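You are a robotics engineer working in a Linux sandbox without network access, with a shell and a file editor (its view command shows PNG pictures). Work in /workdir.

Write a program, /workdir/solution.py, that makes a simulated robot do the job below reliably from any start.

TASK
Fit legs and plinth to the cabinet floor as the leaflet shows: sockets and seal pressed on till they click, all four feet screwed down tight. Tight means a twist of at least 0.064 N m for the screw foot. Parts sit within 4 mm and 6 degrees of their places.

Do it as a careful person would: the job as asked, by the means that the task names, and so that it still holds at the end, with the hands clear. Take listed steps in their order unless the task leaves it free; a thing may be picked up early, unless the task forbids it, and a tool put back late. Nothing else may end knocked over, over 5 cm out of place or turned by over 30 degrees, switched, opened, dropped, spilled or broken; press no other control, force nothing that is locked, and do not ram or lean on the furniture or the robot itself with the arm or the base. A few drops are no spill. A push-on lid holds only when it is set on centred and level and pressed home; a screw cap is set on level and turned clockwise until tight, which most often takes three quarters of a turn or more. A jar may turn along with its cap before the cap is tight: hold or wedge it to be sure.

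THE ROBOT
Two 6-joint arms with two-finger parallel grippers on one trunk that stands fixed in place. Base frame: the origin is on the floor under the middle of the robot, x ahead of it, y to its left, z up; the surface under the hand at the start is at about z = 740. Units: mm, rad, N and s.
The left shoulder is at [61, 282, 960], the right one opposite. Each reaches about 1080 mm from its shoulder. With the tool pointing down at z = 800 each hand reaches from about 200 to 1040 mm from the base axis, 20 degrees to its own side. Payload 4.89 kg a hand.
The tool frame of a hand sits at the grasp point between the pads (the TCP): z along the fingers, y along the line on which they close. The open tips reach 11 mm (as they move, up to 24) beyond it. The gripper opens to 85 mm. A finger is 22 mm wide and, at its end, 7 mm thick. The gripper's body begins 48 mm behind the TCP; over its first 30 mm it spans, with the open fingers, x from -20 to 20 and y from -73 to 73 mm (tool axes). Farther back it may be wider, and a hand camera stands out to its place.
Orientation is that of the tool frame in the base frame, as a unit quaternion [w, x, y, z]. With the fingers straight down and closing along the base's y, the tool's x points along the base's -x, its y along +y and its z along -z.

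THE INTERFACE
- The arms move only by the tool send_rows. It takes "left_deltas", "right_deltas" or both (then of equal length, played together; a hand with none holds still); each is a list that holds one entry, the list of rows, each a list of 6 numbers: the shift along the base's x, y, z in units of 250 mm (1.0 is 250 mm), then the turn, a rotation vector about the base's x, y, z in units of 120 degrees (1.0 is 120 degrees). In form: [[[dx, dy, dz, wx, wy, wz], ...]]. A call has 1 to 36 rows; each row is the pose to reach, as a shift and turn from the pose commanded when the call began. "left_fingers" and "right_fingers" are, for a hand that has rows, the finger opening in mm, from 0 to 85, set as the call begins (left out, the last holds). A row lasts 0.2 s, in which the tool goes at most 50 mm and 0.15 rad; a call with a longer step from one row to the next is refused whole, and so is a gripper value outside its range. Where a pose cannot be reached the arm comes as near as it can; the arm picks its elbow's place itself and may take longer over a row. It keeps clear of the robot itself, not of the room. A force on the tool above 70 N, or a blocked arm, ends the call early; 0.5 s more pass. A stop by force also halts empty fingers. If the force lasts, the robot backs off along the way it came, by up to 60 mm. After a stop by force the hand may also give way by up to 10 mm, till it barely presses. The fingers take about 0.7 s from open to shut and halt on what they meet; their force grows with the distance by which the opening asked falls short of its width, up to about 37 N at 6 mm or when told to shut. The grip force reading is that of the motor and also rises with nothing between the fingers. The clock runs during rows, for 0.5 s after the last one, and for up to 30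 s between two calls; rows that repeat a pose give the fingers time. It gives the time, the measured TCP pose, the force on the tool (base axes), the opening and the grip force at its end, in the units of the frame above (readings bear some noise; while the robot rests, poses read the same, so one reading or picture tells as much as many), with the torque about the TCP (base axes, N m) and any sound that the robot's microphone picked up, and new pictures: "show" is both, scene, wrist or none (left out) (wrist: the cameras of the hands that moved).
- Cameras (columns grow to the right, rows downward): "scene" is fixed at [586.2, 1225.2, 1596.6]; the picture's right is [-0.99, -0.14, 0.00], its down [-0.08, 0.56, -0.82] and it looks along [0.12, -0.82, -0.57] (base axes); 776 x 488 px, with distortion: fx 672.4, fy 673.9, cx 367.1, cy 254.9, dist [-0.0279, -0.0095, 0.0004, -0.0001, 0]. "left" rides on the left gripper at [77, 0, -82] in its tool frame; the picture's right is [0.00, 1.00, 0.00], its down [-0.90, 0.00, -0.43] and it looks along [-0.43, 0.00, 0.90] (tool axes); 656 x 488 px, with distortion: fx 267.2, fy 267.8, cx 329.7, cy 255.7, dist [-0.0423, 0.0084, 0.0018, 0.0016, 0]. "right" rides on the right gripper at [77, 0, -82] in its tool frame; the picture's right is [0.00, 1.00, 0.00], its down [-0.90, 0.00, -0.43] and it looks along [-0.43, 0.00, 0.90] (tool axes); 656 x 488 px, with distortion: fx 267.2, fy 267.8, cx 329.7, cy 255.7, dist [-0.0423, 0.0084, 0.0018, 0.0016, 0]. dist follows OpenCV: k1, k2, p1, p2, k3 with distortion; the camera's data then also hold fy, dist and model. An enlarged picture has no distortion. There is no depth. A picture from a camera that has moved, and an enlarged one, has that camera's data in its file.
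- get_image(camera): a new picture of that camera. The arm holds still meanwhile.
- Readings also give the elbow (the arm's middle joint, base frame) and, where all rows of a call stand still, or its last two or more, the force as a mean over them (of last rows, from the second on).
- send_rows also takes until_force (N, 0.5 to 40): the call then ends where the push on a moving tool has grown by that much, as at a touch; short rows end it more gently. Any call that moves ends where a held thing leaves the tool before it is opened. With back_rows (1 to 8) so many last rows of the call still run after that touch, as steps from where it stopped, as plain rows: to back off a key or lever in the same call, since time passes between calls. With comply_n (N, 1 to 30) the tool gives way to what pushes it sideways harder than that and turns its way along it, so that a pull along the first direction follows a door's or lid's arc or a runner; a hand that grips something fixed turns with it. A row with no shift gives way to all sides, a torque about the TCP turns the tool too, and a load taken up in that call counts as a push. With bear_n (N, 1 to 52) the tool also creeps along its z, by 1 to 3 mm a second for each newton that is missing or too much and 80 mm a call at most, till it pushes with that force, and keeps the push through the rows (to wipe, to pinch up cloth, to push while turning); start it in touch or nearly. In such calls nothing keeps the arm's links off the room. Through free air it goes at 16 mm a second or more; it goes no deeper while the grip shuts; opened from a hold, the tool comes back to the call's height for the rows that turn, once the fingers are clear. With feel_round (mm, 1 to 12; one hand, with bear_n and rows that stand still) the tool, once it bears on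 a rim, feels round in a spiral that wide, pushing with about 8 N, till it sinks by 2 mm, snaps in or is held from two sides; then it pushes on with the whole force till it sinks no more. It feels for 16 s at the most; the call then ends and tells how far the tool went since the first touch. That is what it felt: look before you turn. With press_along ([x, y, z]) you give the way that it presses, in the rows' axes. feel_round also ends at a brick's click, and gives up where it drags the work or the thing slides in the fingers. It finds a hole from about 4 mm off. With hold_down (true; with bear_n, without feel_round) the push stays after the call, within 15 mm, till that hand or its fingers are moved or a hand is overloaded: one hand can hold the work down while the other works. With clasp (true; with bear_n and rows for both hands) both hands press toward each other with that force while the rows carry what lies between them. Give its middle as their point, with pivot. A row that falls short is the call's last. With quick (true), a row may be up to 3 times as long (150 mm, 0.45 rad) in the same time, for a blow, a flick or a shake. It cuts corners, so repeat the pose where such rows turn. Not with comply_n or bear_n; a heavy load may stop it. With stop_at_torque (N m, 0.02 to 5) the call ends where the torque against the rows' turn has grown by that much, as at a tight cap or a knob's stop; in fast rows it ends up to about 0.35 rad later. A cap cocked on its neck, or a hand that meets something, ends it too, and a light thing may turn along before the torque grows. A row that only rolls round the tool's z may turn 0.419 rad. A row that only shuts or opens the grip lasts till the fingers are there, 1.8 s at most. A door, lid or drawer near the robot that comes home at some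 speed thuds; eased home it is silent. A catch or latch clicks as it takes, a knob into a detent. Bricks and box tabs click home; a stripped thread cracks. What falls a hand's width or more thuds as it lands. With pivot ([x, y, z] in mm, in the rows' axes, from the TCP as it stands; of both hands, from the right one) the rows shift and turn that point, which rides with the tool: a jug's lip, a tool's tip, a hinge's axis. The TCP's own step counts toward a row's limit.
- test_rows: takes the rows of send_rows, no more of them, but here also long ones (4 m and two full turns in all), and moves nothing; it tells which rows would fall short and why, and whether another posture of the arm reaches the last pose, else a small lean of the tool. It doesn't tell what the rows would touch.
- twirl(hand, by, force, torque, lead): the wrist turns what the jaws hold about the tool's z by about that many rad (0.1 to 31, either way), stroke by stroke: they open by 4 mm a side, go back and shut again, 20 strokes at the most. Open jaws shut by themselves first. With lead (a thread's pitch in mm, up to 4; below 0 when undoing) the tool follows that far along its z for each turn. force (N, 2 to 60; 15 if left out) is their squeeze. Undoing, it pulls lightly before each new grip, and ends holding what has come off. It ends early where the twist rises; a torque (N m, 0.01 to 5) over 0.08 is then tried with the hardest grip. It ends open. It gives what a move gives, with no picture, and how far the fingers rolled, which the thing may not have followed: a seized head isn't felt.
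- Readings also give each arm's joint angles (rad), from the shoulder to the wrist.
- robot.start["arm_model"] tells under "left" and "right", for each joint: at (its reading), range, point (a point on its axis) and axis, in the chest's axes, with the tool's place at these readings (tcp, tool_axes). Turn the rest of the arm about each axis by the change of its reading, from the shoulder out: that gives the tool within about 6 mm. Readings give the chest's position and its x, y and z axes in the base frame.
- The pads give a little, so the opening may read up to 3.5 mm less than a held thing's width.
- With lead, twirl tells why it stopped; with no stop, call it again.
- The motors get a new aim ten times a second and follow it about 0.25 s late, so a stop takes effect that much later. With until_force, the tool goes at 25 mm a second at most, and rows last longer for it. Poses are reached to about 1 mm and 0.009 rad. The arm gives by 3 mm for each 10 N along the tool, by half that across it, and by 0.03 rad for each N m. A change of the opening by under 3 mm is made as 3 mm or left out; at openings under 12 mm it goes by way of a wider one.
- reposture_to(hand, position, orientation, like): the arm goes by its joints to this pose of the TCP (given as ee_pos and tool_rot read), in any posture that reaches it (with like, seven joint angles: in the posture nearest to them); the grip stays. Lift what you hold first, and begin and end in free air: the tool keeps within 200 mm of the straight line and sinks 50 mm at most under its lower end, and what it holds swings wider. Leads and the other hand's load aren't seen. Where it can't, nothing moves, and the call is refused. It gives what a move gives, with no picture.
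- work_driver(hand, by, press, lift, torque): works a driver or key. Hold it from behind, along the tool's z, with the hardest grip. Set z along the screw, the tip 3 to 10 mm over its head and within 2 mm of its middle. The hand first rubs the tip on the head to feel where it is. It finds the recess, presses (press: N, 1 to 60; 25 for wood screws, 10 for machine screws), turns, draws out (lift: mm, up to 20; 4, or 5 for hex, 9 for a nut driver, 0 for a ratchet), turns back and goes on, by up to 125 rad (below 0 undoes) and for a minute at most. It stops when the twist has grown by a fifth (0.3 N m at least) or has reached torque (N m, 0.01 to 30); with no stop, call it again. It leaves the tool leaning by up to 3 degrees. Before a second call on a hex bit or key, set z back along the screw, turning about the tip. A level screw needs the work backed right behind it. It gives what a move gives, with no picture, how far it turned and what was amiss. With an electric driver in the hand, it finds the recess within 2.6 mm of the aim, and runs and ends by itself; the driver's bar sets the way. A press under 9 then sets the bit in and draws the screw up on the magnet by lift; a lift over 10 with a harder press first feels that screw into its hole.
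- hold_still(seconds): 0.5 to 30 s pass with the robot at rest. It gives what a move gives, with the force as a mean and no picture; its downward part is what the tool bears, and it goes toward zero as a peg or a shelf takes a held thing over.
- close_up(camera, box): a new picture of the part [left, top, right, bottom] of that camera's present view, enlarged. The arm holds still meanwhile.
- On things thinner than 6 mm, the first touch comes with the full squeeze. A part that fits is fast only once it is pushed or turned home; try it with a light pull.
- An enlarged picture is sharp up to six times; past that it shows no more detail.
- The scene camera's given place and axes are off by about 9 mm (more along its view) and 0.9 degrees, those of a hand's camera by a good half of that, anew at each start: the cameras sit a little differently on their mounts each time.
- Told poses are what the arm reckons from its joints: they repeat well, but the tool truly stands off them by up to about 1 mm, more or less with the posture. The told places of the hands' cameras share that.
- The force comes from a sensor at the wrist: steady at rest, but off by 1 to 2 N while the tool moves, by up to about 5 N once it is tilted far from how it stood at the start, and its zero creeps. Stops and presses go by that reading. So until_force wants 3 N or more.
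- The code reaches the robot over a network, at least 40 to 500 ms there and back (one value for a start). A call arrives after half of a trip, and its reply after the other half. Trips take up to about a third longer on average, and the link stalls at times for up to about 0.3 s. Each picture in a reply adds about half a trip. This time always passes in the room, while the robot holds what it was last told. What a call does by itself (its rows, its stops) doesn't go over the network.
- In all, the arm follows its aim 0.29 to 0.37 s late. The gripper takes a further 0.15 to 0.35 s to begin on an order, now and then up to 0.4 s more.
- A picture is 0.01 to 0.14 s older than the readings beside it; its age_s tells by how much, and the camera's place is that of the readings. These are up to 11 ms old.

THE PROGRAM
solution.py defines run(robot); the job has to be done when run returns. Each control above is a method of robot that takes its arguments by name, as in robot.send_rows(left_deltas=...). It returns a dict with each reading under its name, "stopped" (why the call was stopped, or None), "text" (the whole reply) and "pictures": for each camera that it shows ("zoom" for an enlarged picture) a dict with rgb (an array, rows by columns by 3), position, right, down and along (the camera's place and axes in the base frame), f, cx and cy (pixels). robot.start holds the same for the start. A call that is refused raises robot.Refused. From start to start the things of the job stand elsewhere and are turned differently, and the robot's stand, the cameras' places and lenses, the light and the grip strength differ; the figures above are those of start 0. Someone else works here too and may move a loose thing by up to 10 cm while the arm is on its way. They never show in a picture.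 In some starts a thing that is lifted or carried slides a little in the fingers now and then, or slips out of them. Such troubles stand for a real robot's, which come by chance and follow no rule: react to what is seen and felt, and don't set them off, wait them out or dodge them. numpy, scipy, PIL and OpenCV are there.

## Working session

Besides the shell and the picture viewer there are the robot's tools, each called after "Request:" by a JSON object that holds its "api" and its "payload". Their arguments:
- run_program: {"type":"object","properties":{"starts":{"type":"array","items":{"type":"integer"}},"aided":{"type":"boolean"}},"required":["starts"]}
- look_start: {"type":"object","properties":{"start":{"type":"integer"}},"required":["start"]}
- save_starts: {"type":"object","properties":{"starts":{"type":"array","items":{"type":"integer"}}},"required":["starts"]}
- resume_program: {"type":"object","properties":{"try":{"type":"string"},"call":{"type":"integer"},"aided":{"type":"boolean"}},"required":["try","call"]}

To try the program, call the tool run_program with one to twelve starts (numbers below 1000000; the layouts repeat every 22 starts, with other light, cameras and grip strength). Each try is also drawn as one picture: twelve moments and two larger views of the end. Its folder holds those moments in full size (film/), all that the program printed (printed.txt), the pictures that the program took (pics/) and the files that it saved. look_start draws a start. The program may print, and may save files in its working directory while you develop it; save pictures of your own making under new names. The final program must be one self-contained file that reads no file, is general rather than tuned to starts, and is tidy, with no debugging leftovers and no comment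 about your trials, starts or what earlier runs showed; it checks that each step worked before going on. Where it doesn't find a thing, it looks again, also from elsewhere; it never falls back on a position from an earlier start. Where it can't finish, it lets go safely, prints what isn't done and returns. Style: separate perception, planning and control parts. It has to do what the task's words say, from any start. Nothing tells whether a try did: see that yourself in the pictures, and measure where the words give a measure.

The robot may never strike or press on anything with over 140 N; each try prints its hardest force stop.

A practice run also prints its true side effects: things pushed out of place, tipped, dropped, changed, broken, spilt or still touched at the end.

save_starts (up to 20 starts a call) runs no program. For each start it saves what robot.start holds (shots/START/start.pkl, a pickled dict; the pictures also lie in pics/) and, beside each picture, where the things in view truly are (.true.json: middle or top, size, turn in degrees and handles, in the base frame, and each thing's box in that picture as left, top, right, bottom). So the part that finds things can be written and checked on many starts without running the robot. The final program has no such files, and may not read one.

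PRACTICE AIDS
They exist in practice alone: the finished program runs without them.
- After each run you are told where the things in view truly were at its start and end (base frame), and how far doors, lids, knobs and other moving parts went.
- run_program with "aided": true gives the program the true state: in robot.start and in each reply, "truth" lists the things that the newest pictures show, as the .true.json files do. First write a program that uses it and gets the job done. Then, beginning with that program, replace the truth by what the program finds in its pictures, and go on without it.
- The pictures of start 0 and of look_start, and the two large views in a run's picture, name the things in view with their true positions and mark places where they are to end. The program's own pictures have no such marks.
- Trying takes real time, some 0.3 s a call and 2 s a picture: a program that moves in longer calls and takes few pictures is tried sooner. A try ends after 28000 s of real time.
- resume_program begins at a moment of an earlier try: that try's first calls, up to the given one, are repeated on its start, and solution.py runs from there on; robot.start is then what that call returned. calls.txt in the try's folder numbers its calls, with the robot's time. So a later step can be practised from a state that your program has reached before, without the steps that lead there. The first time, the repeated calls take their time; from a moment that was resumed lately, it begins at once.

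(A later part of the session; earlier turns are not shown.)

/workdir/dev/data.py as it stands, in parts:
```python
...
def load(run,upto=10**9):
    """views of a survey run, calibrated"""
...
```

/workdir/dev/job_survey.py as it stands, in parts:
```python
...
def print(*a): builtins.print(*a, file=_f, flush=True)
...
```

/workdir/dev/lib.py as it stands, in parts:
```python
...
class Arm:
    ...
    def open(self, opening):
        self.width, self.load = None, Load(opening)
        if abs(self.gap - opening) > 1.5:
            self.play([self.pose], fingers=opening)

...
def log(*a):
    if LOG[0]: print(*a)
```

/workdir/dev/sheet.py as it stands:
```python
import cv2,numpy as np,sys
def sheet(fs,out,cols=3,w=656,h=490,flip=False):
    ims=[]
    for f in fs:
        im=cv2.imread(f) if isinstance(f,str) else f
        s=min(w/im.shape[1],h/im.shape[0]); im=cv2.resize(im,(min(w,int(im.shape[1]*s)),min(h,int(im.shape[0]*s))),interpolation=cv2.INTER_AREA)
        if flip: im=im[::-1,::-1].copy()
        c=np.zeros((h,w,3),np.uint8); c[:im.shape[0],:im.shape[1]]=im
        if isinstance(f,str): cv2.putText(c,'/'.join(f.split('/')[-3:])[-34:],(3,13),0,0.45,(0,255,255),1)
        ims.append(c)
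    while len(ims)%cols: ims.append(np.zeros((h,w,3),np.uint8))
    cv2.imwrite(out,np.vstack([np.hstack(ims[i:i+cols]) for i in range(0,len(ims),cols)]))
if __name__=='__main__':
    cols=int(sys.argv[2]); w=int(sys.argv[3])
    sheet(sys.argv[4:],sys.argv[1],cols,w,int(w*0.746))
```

```bash
cd /workdir/runs; grep -v "^  found" 016_start48/dev.txt | cut -c1-170 | awk '/^plinth board/{p=1} p' | head -60; python3 - <<'E'
import pickle,numpy as np
L=pickle.load(open('/workdir/runs/016_start48/log.pkl','rb')); last=None
for i,(n,k,r) in enumerate(L):
    if 'clock' in r and 1450<r['clock']<1700 and 'truth' in r:
        b=[(t['name'][-6:],t['centre'],t['yaw'],t['tilt']) for t in r['truth'] if 'board' in t['name'] or ('socket' in t['name'] and t['centre'][0]>800 and t['centre'][1]<20)]
        if b!=last and 'right_ee_pos' in r and i<700: print(i,r['clock'],r['right_ee_pos'],r['right_force'],r['right_finger_gap'],b); last=b
E
```

```text
plinth board 0 [1574 s]: right from [ 796. -434.  813.] tilt 20 cost 1.0 
  host q 0.86/150 d[-1.9  0.5  0.3] r[-0.1  0.1 -0.9]
  host q 0.85/157 d[-0.4  0.   0.2] r[-0.2  0.1 -1.6]
  inspect q 0.60/276 d[ 0.6 -0.1  1.1] r[ 0.   0.  -0.1]
  at grasp [-0.5 -0.3  0.7]
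  lifted 16.0 [ 0.4  0.3 -2.1]
    ! ['stopped in row 7 (right hand): the held thing left the tool; the commanded pose is now the measured one']
TROUBLE the right hand has lost what it held 1607.9
  search [ 917. -264.  862.] ['plinth board']
   watch plinth seal [ 796. -385.  766.] 0.08/856
  survey ['plinth seal']
plinth board 0 [1676 s]: right from [ 884. -355.  813.] tilt 20 cost 1.0 
  host q 0.11/157 d[0.  1.7 0.1] r[-0.  -0.1  3.1]
  host q 0.04/156 d[ 0.   0.2 -0. ] r[0.  0.1 0.5]
  host q 0.11/151 d[-0.6  0.  -0. ] r[-0.  -0.   0.8]
  host q 0.04/152 d[-0.1 -0.4  0. ] r[-0.   0.   0.2]
  host q 0.03/158 d[-0.   0.4  0. ] r[ 0.  -0.   0.6]
  host q 0.01/116 d[-0.  0. -0.] r[-0.   0.   0.3]
  host q 0.02/153 d[ 0.3 -0.1  0. ] r[ 0.  -0.   0.2]
  host q 0.01/124 d[-0.2 -0.  -0. ] r[-0. -0. -0.]
  inspect q 0.68/270 d[-0.3  0.3  0.9] r[ 0.1  0.1 -0. ]
  at grasp [ 0.9  0.9 -0.2]
  lifted 16.0 [ 0.2 -0.1 -4.2]
  in hand q 0.72/118 d[1.9 0.3 0.5] r[ 0.8 -2.3 -0.5]
    ! ["stopped in row 5 (right hand): the force on the tool changed by as much as was asked; the commanded pose now lies on the row's lin"]
TROUBLE the right arm was stopped on its way 1749.6
  slid? q 0.75/94 d[-1.6 -0.6 -2.3] r[0.1 6.2 0.6]
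  in hand q 0.77/95 d[-1.7 -0.5 -2.5] r[0.  6.  0.6]
    ! ["stopped in row 4 (right hand): the force on the tool changed by as much as was asked; the commanded pose now lies on the row's lin"]
    ! ["stopped in row 2 (right hand): the force on the tool changed by as much as was asked; the commanded pose now lies on the row's lin"]
  search [777. -29. 877.] ['plinth board', 'plinth seal']
  survey ['plinth seal']
plinth board 0 [1836 s]: right from [781. -24. 827.] tilt 20 cost 1.2 
  host q 0.11/158 d[0.2 1.3 0.1] r[-0.1 -0.1  3.3]
  host q 0.05/156 d[ 0.1 -0.6 -0. ] r[ 0.  -0.   0.3]
  host q 0.14/128 d[-0.2  0.5  0.1] r[ 0.  -0.   0.3]
  host q 0.04/112 d[ 0.7 -0.   0. ] r[0.  0.  0.5]
  host q 0.03/157 d[ 0.5 -0.1 -0. ] r[ 0.   0.  -0.7]
  host q 0.01/23 d[-0.  0. -0.] r[-0.  0.  0.]
  host q 0.03/111 d[-0.4 -0.1 -0. ] r[ 0.  -0.  -0.1]
  host q 0.02/27 d[0.2 0.  0. ] r[-0. -0.  0.]
  inspect q 0.65/267 d[-0.5 -0.   0.5] r[-0.3 -0.3 -0.1]
    ! ["stopped in row 4 (right hand): the force on the tool changed by as much as was asked; the commanded pose now lies on the row's lin"]
  at grasp [  0.5 -15.5  44.5]
  gap 34.4
TROUBLE the hand did not get hold of the plinth board 1899.7
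  search [780. -24. 828.] ['plinth board', 'plinth seal']
  survey ['plinth seal']
plinth board 0 [1969 s]: right from [781. -24. 827.] tilt 20 cost 1.2 
  host q 0.11/157 d[0.4 1.7 0.1] r[-0.1 -0.1  3.2]
  host q 0.04/158 d[-0.3  0.6 -0. ] r[-0.  -0.  -0.1]
  host q 0.14/128 d[-0.2  0.4  0. ] r[-0.1  0.   0.2]
  host q 0.04/113 d[-0.3  0.3 -0. ] r[ 0.   0.  -0.1]
  host q 0.03/158 d[0.2 0.  0. ] r[-0.  -0.   0.2]
  host q 0.02/23 d[ 0.   0.3 -0. ] r[0.  0.  0.3]
  host q 0.03/116 d[ 0.2 -0.   0. ] r[-0.   0.1  0.3]
  host q 0.05/26 d[-0.4 -0.2 -0. ] r[ 0.   0.  -0.3]
  inspect q 0.61/276 d[-0.1  0.1  0.5] r[-0.3 -0.2 -0.1]
    ! ["stopped in row 4 (right hand): the force on the tool changed by as much as was asked; the commanded pose now lies on the row's lin"]
  at grasp [  0.  -15.9  44.6]
596 1451.5 [419.9, -579.0, 1019.7] [0.2, 0.8, 0.1] 72.0 [(' board', [796.0, -434.0, 813.0], -180.0, 0), ('socket', [839.0, -130.0, 780.0], 90.0, 0)]
630 1603.1 [773.9, -448.5, 858.4] [0.2, 0.8, 2.6] 16.0 [(' board', [796.0, -435.0, 814.0], 180.0, 0), ('socket', [839.0, -130.0, 780.0], 90.0, 0)]
631 1605.7 [774.2, -448.8, 903.3] [0.4, 0.3, -2.1] 16.0 [(' board', [792.0, -435.0, 825.0], 180.0, 5), ('socket', [839.0, -130.0, 780.0], 90.0, 0)]
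632 1607.9 [913.4, -288.1, 907.5] [0.2, 0.2, -0.1] 0.0 [(' board', [883.0, -353.0, 813.0], -174.0, 1), ('socket', [885.0, -49.0, 780.0], 95.0, 0)]
633 1609.5 [913.4, -288.5, 907.4] [0.4, -0.2, -0.2] 25.9 [(' board', [883.0, -354.0, 813.0], -174.0, 0), ('socket', [885.0, -49.0, 780.0], 95.0, 0)]
```

```bash
cd /workdir/runs; grep -v "^  found" 016_start53/dev.txt | cut -c1-170 | awk '/^leg socket 0|^plinth board/{p=1} /^leg socket [123]/{p=0} p' | head -48; python3 - <<'E'
import pickle,numpy as np
L=pickle.load(open('/workdir/runs/016_start53/log.pkl','rb')); last=None
for i,(n,k,r) in enumerate(L):
    if 'clock' in r and 1440<r['clock']<1600 and 'truth' in r:
        b=[(t['name'][-5:],t['centre'],t['yaw'],t['tilt']) for t in r['truth'] if 'board' in t['name'] or 'seal' in t['name'] or ('socket' in t['name'] and t['centre'][0]>850 and t['centre'][1]<20)]
        if b!=last and 'right_ee_pos' in r: print(i,r['clock'],r['right_ee_pos'],r['right_force'],r['right_finger_gap'],b); last=b
E
```

```text
leg socket 0 [79 s]: right from [721. 271. 772.] tilt 20 cost 1.7 
  inspect q 0.80/224 d[-0.2  0.4  1. ] r[-0.1  0.3  0.3]
  at grasp [-0.1  0.8  0.7]
  lifted 43.2 [ 0.5 -0.9 -1.1]
  in hand q 0.82/206 d[-0.6  1.8 -0.1] r[0.2 0.  0.5]
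  host q 0.71/22 d[0.5 1.3 0.2] r[-0.  -0.   0.1]
    ! ["stopped in row 5 (right hand): the force on the tool changed by as much as was asked; the commanded pose now lies on the row's lin"]
  touch h 10.3 [ 0.3 -0.2] [ 0.4 -0.4 -1.2]
    ! ['heard: snap']
  press h -3.6 [0.7 0.6] [-7.7 -1.8 33.1]
  unloaded h -3.5 [0.6 0.3] [ 1.7 -0.9  3.2]
  inspect q 0.77/224 d[-1.2 -0.4  4.7] r[-0.1 -0.1 -0.4]
  off seat d[0.2 1.3 1.2] r[-0.3 -0.2  0.3]
plinth board 0 [1466 s]: right from [ 845. -433.  813.] tilt 30 cost 6.1 
  host q 0.82/142 d[-2.4  2.7  1. ] r[-0.3 -0.  -0. ]
  host q 0.81/149 d[-2.1  2.1  1.1] r[-0.2 -0.1 -1.8]
  inspect q 0.82/252 d[-0.  -0.1  0.3] r[-0.1  0.1 -0.1]
  at grasp [ 0.1 -0.3 -0. ]
  lifted 16.0 [ 0.9 -2.7 -5.2]
  in hand q 0.72/47 d[-1.  -0.2 -0.3] r[ 0.2 -0.3 -0. ]
    ! ["stopped in row 7 (right hand): the force on the tool changed by as much as was asked; the commanded pose now lies on the row's lin"]
  touch h 1.1 [0.2 0.4] [-0.1 -0.1  1.4]
  inspect q 0.73/483 d[ 1.9 -0.4  0.4] r[-0.2  2.2  0.1]
  off seat d[-1.5  2.1  2.4] r[-0.  -1.5  0.1]
plinth seal 0 [1519 s]: right from [ 844. -384.  765.] tilt 50 cost 6.8 
  inspect q 0.90/88 d[0.6 0.1 0.8] r[ 0.1 -0.4 -0.1]
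  at grasp [ 0.5 -0.1  0.4]
  lifted 23.0 [ 1.9 -3.7 -2.5]
  in hand q 0.91/35 d[-0.3 -0.  -0.2] r[-0.1  0.1  0.1]
  host q 0.42/120 d[-1.9 -0.5  0. ] r[-0.1 -0.1 -0.5]
    ! ["stopped in row 5 (right hand): the force on the tool changed by as much as was asked; the commanded pose now lies on the row's lin"]
  touch h 12.5 [-0.1  0.3] [-0.  -0.1  0.7]
    ! ['heard: snap']
  press h -9.7 [ 0.9 -0.6] [-2.9  0.5 32. ]
  unloaded h -8.8 [ 0.5 -0.1] [-0.1 -0.5  0.2]
  inspect q 0.75/51 d[-0.3  0.9  1.6] r[-3.9  0.   0. ]
plinth seal 0 [1579 s]: right from [954. -30. 871.] tilt 60 cost 7.9 
  inspect q 0.54/135 d[-0.5  0.   0.3] r[-0.7 -0.   0.6]
  at grasp [0.1 0.4 1. ]
  lifted 23.0 [-1.2  0.9 -3.8]
    ! ['heard: pop', "stopped in row 2 (right hand): the force on the tool changed by as much as was asked; the commanded pose now lies on the row's lin"]
TROUBLE the right arm was stopped on its way 1602.2
    ! ["stopped in row 2 (right hand): the force on the tool changed by as much as was asked; the commanded pose now lies on the row's lin"]
  search [ 875. -111.  921.] ['plinth seal']
  survey ['plinth seal']
TROUBLE no plinth seal is to be found 1670.7
  survey ['plinth seal']
TROUBLE no plinth seal is to be found 1721.5
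539 1441.3 [420.4, -579.5, 1020.0] [-0.2, -0.2, 0.3] 72.3 [('board', [845.0, -434.0, 813.0], 180.0, 0), ('ocket', [888.0, -130.0, 780.0], -90.0, 0), (' seal', [845.0, -385.0, 766.0], 0.0, 0)]
567 1498.8 [822.8, -446.6, 901.3] [0.9, -2.7, -5.2] 16.0 [('board', [845.0, -433.0, 859.0], 180.0, 1), ('ocket', [888.0, -130.0, 780.0], -90.0, 0), (' seal', [845.0, -385.0, 766.0], 0.0, 0)]
568 1503.5 [952.6, -93.3, 896.5] [-1.0, 0.1, -3.0] 16.0 [('board', [942.0, -71.0, 853.0], -90.0, 4), ('ocket', [888.0, -130.0, 780.0], -90.0, 0), (' seal', [845.0, -385.0, 766.0], 0.0, 0)]
570 1506.5 [949.3, -52.5, 896.4] [-1.3, 0.2, -3.2] 16.0 [('board', [939.0, -30.0, 853.0], -90.0, 4), ('ocket', [888.0, -130.0, 780.0], -90.0, 0), (' seal', [845.0, -385.0, 766.0], 0.0, 0)]
571 1507.8 [951.0, -51.3, 896.2] [-1.0, 0.2, -3.3] 16.0 [('board', [940.0, -29.0, 853.0], -91.0, 4), ('ocket', [888.0, -130.0, 780.0], -90.0, 0), (' seal', [845.0, -385.0, 766.0], 0.0, 0)]
572 1509.1 [950.2, -51.6, 888.5] [-0.6, 0.4, -2.9] 16.0 [('board', [940.0, -29.0, 845.0], -91.0, 4), ('ocket', [888.0, -130.0, 780.0], -90.0, 0), (' seal', [845.0, -385.0, 766.0], 0.0, 0)]
573 1510.4 [950.2, -51.6, 887.7] [-0.4, 0.2, -2.8] 16.0 [('board', [939.0, -29.0, 844.0], -91.0, 4), ('ocket', [888.0, -130.0, 780.0], -90.0, 0), (' seal', [845.0, -385.0, 766.0], 0.0, 0)]
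574 1511.6 [950.3, -51.5, 888.0] [-0.7, 0.2, -2.6] 16.0 [('board', [939.0, -29.0, 845.0], -91.0, 4), ('ocket', [888.0, -130.0, 780.0], -90.0, 0), (' seal', [845.0, -385.0, 766.0], 0.0, 0)]
575 1514.0 [950.5, -51.3, 870.3] [-0.8, 0.1, -1.3] 16.0 [('board', [939.0, -29.0, 827.0], -91.0, 4), ('ocket', [888.0, -130.0, 780.0], -90.0, 0), (' seal', [845.0, -385.0, 766.0], 0.0, 0)]
576 1515.7 [950.4, -51.1, 870.4] [-1.2, -0.3, 1.2] 34.6 [('board', [942.0, -29.0, 827.0], -90.0, 2), ('ocket', [888.0, -130.0, 780.0], -90.0, 0), (' seal', [845.0, -385.0, 766.0], 0.0, 0)]
587 1539.4 [794.8, -383.8, 783.2] [1.9, -4.0, -1.6] 23.0 [('board', [942.0, -29.0, 827.0], -90.0, 2), ('ocket', [888.0, -130.0, 780.0], -90.0, 0), (' seal', [845.0, -384.0, 766.0], 0.0, 0)]
588 1542.0 [794.5, -383.6, 828.0] [1.9, -3.7, -2.5] 23.0 [('board', [942.0, -29.0, 827.0], -90.0, 2), ('ocket', [888.0, -130.0, 780.0], -90.0, 0), (' seal', [845.0, -384.0, 811.0], 0.0, 0)]
589 1547.9 [956.4, -80.0, 941.9] [-1.0, 0.5, 1.0] 23.0 [('board', [942.0, -29.0, 827.0], -90.0, 2), ('ocket', [888.0, -130.0, 780.0], -90.0, 0), (' seal', [957.0, -30.0, 925.0], 90.0, 1)]
592 1550.5 [953.6, -81.0, 921.7] [-1.2, 0.4, 0.9] 23.0 [('board', [942.0, -29.0, 827.0], -90.0, 2), ('ocket', [888.0, -130.0, 780.0], -90.0, 0), (' seal', [955.0, -31.0, 904.0], 89.0, 1)]
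594 1553.1 [953.9, -80.3, 913.2] [-1.1, 0.6, 1.3] 23.0 [('board', [942.0, -29.0, 827.0], -90.0, 2), ('ocket', [888.0, -130.0, 780.0], -90.0, 0), (' seal', [955.0, -30.0, 896.0], 89.0, 0)]
595 1554.3 [953.8, -81.0, 913.9] [-1.3, 0.5, 0.1] 23.0 [('board', [942.0, -29.0, 827.0], -90.0, 2), ('ocket', [888.0, -130.0, 780.0], -90.0, 0), (' seal', [955.0, -31.0, 897.0], 89.0, 1)]
597 1557.2 [953.6, -80.5, 908.0] [-1.1, 0.5, 1.0] 23.0 [('board', [942.0, -29.0, 827.0], -91.0, 1), ('ocket', [888.0, -130.0, 780.0], -90.0, 0), (' seal', [955.0, -31.0, 891.0], 89.0, 0)]
598 1560.4 [954.6, -81.4, 885.8] [-3.6, 1.3, 31.0] 23.0 [('board', [941.0, -30.0, 827.0], -91.0, 0), ('ocket', [888.0, -130.0, 780.0], -90.0, 0), (' seal', [955.0, -30.0, 881.0], 89.0, 0)]
608 1573.0 [953.9, -80.8, 886.9] [-1.0, -0.2, 0.8] 22.7 [('board', [941.0, -30.0, 828.0], -91.0, 0), ('ocket', [888.0, -130.0, 780.0], -90.0, 0), (' seal', [955.0, -30.0, 882.0], 89.0, 0)]
609 1574.2 [954.2, -80.9, 886.7] [-1.4, -0.1, 0.5] 22.7 [('board', [941.0, -30.0, 828.0], -91.0, 0), ('ocket', [888.0, -130.0, 780.0], -90.0, 0), (' seal', [955.0, -30.0, 881.0], 89.0, 0)]
610 1575.6 [954.2, -80.9, 886.8] [-1.2, 0.3, 1.5] 40.6 [('board', [941.0, -30.0, 827.0], -91.0, 0), ('ocket', [888.0, -130.0, 780.0], -90.0, 0), (' seal', [955.0, -30.0, 881.0], 89.0, 0)]
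620 1595.4 [953.8, -64.0, 891.3] [-1.2, 0.3, 1.6] 23.0 [('board', [941.0, -30.0, 827.0], -91.0, 0), ('ocket', [888.0, -130.0, 780.0], -90.0, 0), (' seal', [954.0, -30.0, 881.0], 89.0, 0)]
621 1598.0 [953.8, -63.4, 935.7] [-1.2, 0.9, -3.8] 23.0 [('board', [940.0, -30.0, 872.0], -91.0, 0), ('ocket', [888.0, -130.0, 780.0], -90.0, 0), (' seal', [954.0, -30.0, 926.0], 89.0, 0)]
```

```bash
cd /workdir/runs; grep -v "^  found" 016_start44/dev.txt | cut -c1-170 | awk '/^plinth clip 1|^plinth seal/{p=1} /^screw foot/{p=0} p' | head -56
```

```text
plinth clip 1 [622 s]: right from [ 947. -316.  764.] tilt 20 cost 6.8 
  inspect q 0.91/147 d[ 1.   1.  -0.1] r[ 0.  -0.3 -0.3]
  at grasp [-0.3 -0.5 -0. ]
  lifted 40.4 [ 0.1  0.6 -0.1]
  in hand q 0.83/164 d[0.4 0.4 0.2] r[ 1.3 -0.5 -0. ]
  host q 0.66/39 d[-2.4  2.  -0.1] r[-0.1 -0.   0. ]
TROUBLE the plinth clip has slid too far in the fingers 656.3
  in hand q 0.85/160 d[ 0.5 -1.1  0.1] r[ 0.2 -0.2  0.2]
    ! ["stopped in row 7 (right hand): the force on the tool changed by as much as was asked; the commanded pose now lies on the row's lin"]
  inspect q 0.90/147 d[ 0.1 -0.7 -0.4] r[ 0.5 -0.6 -0.6]
plinth clip 1 [680 s]: right from [ 894. -263.  764.] tilt 10 cost 4.5 
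  inspect q 0.76/171 d[-0.5 -0.3 -0.4] r[-0.7  0.5  1. ]
  at grasp [ 0.5  0.2 -0.2]
  lifted 42.0 [ 0.1 -0.2 -0.2]
  in hand q 0.82/163 d[ 0.9 -1.4  0. ] r[-0.2 -0.5  0.4]
  host q 0.85/99 d[-2.4  2.4  0.1] r[-0.  -0.2 -0. ]
  touch h -2.4 [ 0.4 -0.4] [ 0.1  0.  -0.2]
  inspect q 0.89/87 d[ 0.3  0.2 -0.4] r[-0.1  0.  -0.1]
  off seat d[-2.3  2.6 -0.4] r[-0.1  0.  -0.1]
plinth seal 0 [1522 s]: right from [ 794. -386.  766.] tilt 30 cost 2.6 
  inspect q 0.95/142 d[0.  0.7 0.5] r[-0.1  0.  -0.1]
  at grasp [-0.5 -0.5  0.1]
  lifted 23.2 [0.  0.9 0. ]
  in hand q 0.88/88 d[0.2 0.  0.3] r[ 0.  -0.1  0.1]
  host q 0.70/257 d[-2.2  1.8 -1. ] r[-0.1 -0.1  0.2]
    ! ["stopped in row 7 (right hand): the force on the tool changed by as much as was asked; the commanded pose now lies on the row's lin"]
  touch h 0.6 [0.4 0.4] [-0.2  0.3  1.3]
    ! ['heard: snap']
  press h -12.3 [ 0.5 -0.3] [-3.2 -1.1 34.6]
  unloaded h -12.1 [ 0.3 -0.1] [0.3 0.2 1. ]
  inspect q 0.65/115 d[-1.1 -0.2  1.4] r[ 4.4 -0.2 -0.6]
TROUBLE no way is found to bring a plinth seal to its place 1588.5
  search [902. -31. 870.] ['plinth seal']
  survey ['plinth seal']
TROUBLE no plinth seal is to be found 1656.5
  survey ['plinth seal']
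TROUBLE no plinth seal is to be found 1708.3
  survey ['plinth seal']
TROUBLE no plinth seal is to be found 1760.3
  survey ['plinth seal']
TROUBLE no plinth seal is to be found 1812.9
  survey ['plinth seal']
TROUBLE no plinth seal is to be found 1865.0
  survey ['plinth seal']
TROUBLE no plinth seal is to be found 1916.9
  survey ['plinth seal']
TROUBLE no plinth seal is to be found 1969.6
  survey ['plinth seal']
TROUBLE no plinth seal is to be found 2021.1
  survey ['plinth seal']
TROUBLE no plinth seal is to be found 2073.0
  survey ['plinth seal']
TROUBLE no plinth seal is to be found 2125.7
  survey ['plinth seal']
TROUBLE no plinth seal is to be found 2177.1
  survey ['plinth seal']
```

```bash
cd /workdir/runs; grep -H -A1 "slid?" 016_start4[4579]/dev.txt 016_start5[13]/dev.txt 015*/dev.txt | cut -c1-120; echo; python3 - <<'E'
import re,glob,collections,numpy as np
st=collections.defaultdict(list)
for f in glob.glob('/workdir/runs/016_start4[4579]/dev.txt')+glob.glob('/workdir/runs/016_start5[13]/dev.txt'):
    part=None
    for l in open(f):
        m=re.match(r'(leg socket|leg tube|plinth clip|screw foot|plinth board|plinth seal) \d',l)
        if m: part=m.group(1)
        m=re.match(r'  (in hand|host|inspect) q ([\d.]+)/(\d+)',l)
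        if m: st[part,m.group(1)].append((float(m.group(2)),int(m.group(3))))
        m=re.match(r'  (press|feel|wiggle|touch) h ([-\d.]+)',l)
        if m: st[part,m.group(1)].append((float(m.group(2)),0))
for k,v in sorted(st.items()):
    v=np.array(v); print(k,len(v),np.percentile(v[:,0],[0,10,50,90,100]).round(2),int(v[:,1].min()))
E
```

```text
016_start45/dev.txt:  slid? q 0.59/35 d[ 0.8 -0.1  1.3] r[-0.4  2.2  0.1]
016_start45/dev.txt-  in hand q 0.89/22 d[ 0.8 -0.1  1.4] r[-0.4  2.2  0.1]
--
016_start49/dev.txt:  slid? q 0.63/144 d[ 1.8 -0.3 -0.8] r[-1.4 -2.9  0. ]
016_start49/dev.txt-  in hand q 0.68/143 d[ 2.  -0.2 -0.9] r[-0.9 -3.1  0.4]
--
015_start28/dev.txt:  slid? q 0.67/193 d[ 3.9 -1.7 -4.6] r[ 0.1  4.2 -0.4]
015_start28/dev.txt-  in hand q 0.69/195 d[ 4.3 -1.4 -4.9] r[ 0.1  3.8 -0.4]
--
015_start31/dev.txt:  slid? q 0.51/21 d[ 0.4 -1.5  0.3] r[ 1.5  1.2 -0.4]
015_start31/dev.txt-  in hand q 0.44/24 d[-0.  -0.2 -0. ] r[-0.1  0.7 -0.3]

('leg socket', 'host') 24 [0.71 0.74 0.79 0.84 0.86] 22
('leg socket', 'in hand') 24 [0.69 0.73 0.79 0.82 0.86] 182
('leg socket', 'inspect') 48 [0.62 0.7  0.76 0.8  0.84] 106
('leg socket', 'press') 24 [-6.4  -3.18 -0.65 -0.16  0.7 ] 0
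('leg socket', 'touch') 24 [ 5.8   7.    7.55  8.7  10.3 ] 0
('leg tube', 'feel') 11 [-0.8 -0.7  0.1  0.8  1. ] 0
('leg tube', 'host') 24 [0.72 0.73 0.8  0.84 0.89] 110
('leg tube', 'in hand') 28 [0.66 0.67 0.73 0.76 0.8 ] 136
('leg tube', 'inspect') 57 [0.11 0.66 0.76 0.84 0.87] 111
('leg tube', 'touch') 24 [-0.4   0.06  0.75 20.07 20.6 ] 0
('plinth board', 'host') 12 [0.8  0.81 0.83 0.84 0.85] 142
('plinth board', 'in hand') 6 [0.64 0.68 0.84 0.9  0.92] 6
('plinth board', 'inspect') 12 [0.73 0.73 0.78 0.85 0.85] 225
('plinth board', 'touch') 6 [-0.7  -0.55  0.7   1.55  1.8 ] 0
('plinth clip', 'host') 13 [0.63 0.66 0.78 0.85 0.89] 39
('plinth clip', 'in hand') 17 [0.77 0.78 0.83 0.85 0.86] 115
('plinth clip', 'inspect') 33 [0.05 0.78 0.83 0.89 0.91] 84
('plinth clip', 'touch') 12 [-2.4  -2.39 -1.   -0.11 -0.1 ] 0
('plinth seal', 'host') 6 [0.42 0.53 0.7  0.79 0.84] 84
('plinth seal', 'in hand') 6 [0.86 0.87 0.88 0.9  0.91] 35
('plinth seal', 'inspect') 13 [0.54 0.67 0.92 0.96 0.97] 51
('plinth seal', 'press') 6 [-12.3  -11.    -9.25  -2.95   0.4 ] 0
('plinth seal', 'touch') 6 [ 0.6   1.1   1.7   7.75 12.5 ] 0
('screw foot', 'host') 24 [0.61 0.69 0.84 0.87 0.89] 36
('screw foot', 'in hand') 25 [0.63 0.69 0.72 0.76 0.78] 91
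('screw foot', 'inspect') 98 [0.69 0.73 0.79 0.83 0.87] 94
('screw foot', 'touch') 24 [-1.2  -1.    0.15  1.76  2.4 ] 0
```

```bash
cd /workdir/runs; for s in 44 45 47 49 51 53; do awk '/^plinth board/{p=1} /^plinth seal/{p=0} p' 016_start$s/dev.txt | grep -E "^plinth|in hand|touch|off seat" | tr '\n' ' ' | cut -c1-260; echo; done; cd ..; python3 dev/sheet.py /tmp/a.jpg 3 560 runs/016_start{44,45,47,49,51,53}/s*hand_board.jpg
```

```text
plinth board 0 [1464 s]: right from [ 794. -435.  813.] tilt 20 cost 1.0    in hand q 0.82/94 d[0.3 0.8 0.2] r[-0.2 -0.   0.4]   touch h -0.7 [-0.2  0.5] [-0.6  0.6  3. ]   off seat d[-1.7  2.1 -0. ] r[-0.4 -0.3  0.2] 

plinth board 0 [1529 s]: right from [ 795. -334.  813.] tilt 30 cost 4.0    in hand q 0.89/22 d[ 0.8 -0.1  1.4] r[-0.4  2.2  0.1]   touch h 1.8 [ 0.5 -0.5] [-0.4  0.5  1.7]   off seat d[0.3 0.4 1.1] r[ 0.1 -0.1  0.2] 

plinth board 0 [1630 s]: right from [ 795. -335.  813.] tilt 30 cost 4.0    in hand q 0.64/82 d[ 0.   0.8 -0.2] r[ 0.1 -0.2  0.2]   touch h -0.4 [ 0.1 -0.3] [0.1 0.2 1.9]   off seat d[-3.5  0.3 -0.6] r[-0.1  0.1  0.2] 

plinth board 0 [1505 s]: right from [ 794. -435.  814.] tilt 20 cost 1.0    in hand q 0.87/56 d[0.1 1.5 0.4] r[-0.6 -0.2  0.3]   touch h 0.3 [ 0.3 -0.1] [-0.3 -0.3  1.6]   off seat d[-1.4 -0.1  1. ] r[-0.2 -0.1 -0.2] 

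plinth board 0 [1398 s]: right from [ 796. -333.  814.] tilt 40 cost 4.4    in hand q 0.92/6 d[-0.3 -0.1 -0.3] r[-0.  -0.2 -0.4]   touch h 1.3 [0.1 0.6] [-0.5 -1.2  1.5]   off seat d[-2.6  2.8  1.8] r[-0.  -0.4 -0.7] 

plinth board 0 [1466 s]: right from [ 845. -433.  813.] tilt 30 cost 6.1    in hand q 0.72/47 d[-1.  -0.2 -0.3] r[ 0.2 -0.3 -0. ]   touch h 1.1 [0.2 0.4] [-0.1 -0.1  1.4]   off seat d[-1.5  2.1  2.4] r[-0.  -1.5  0.1] 
```

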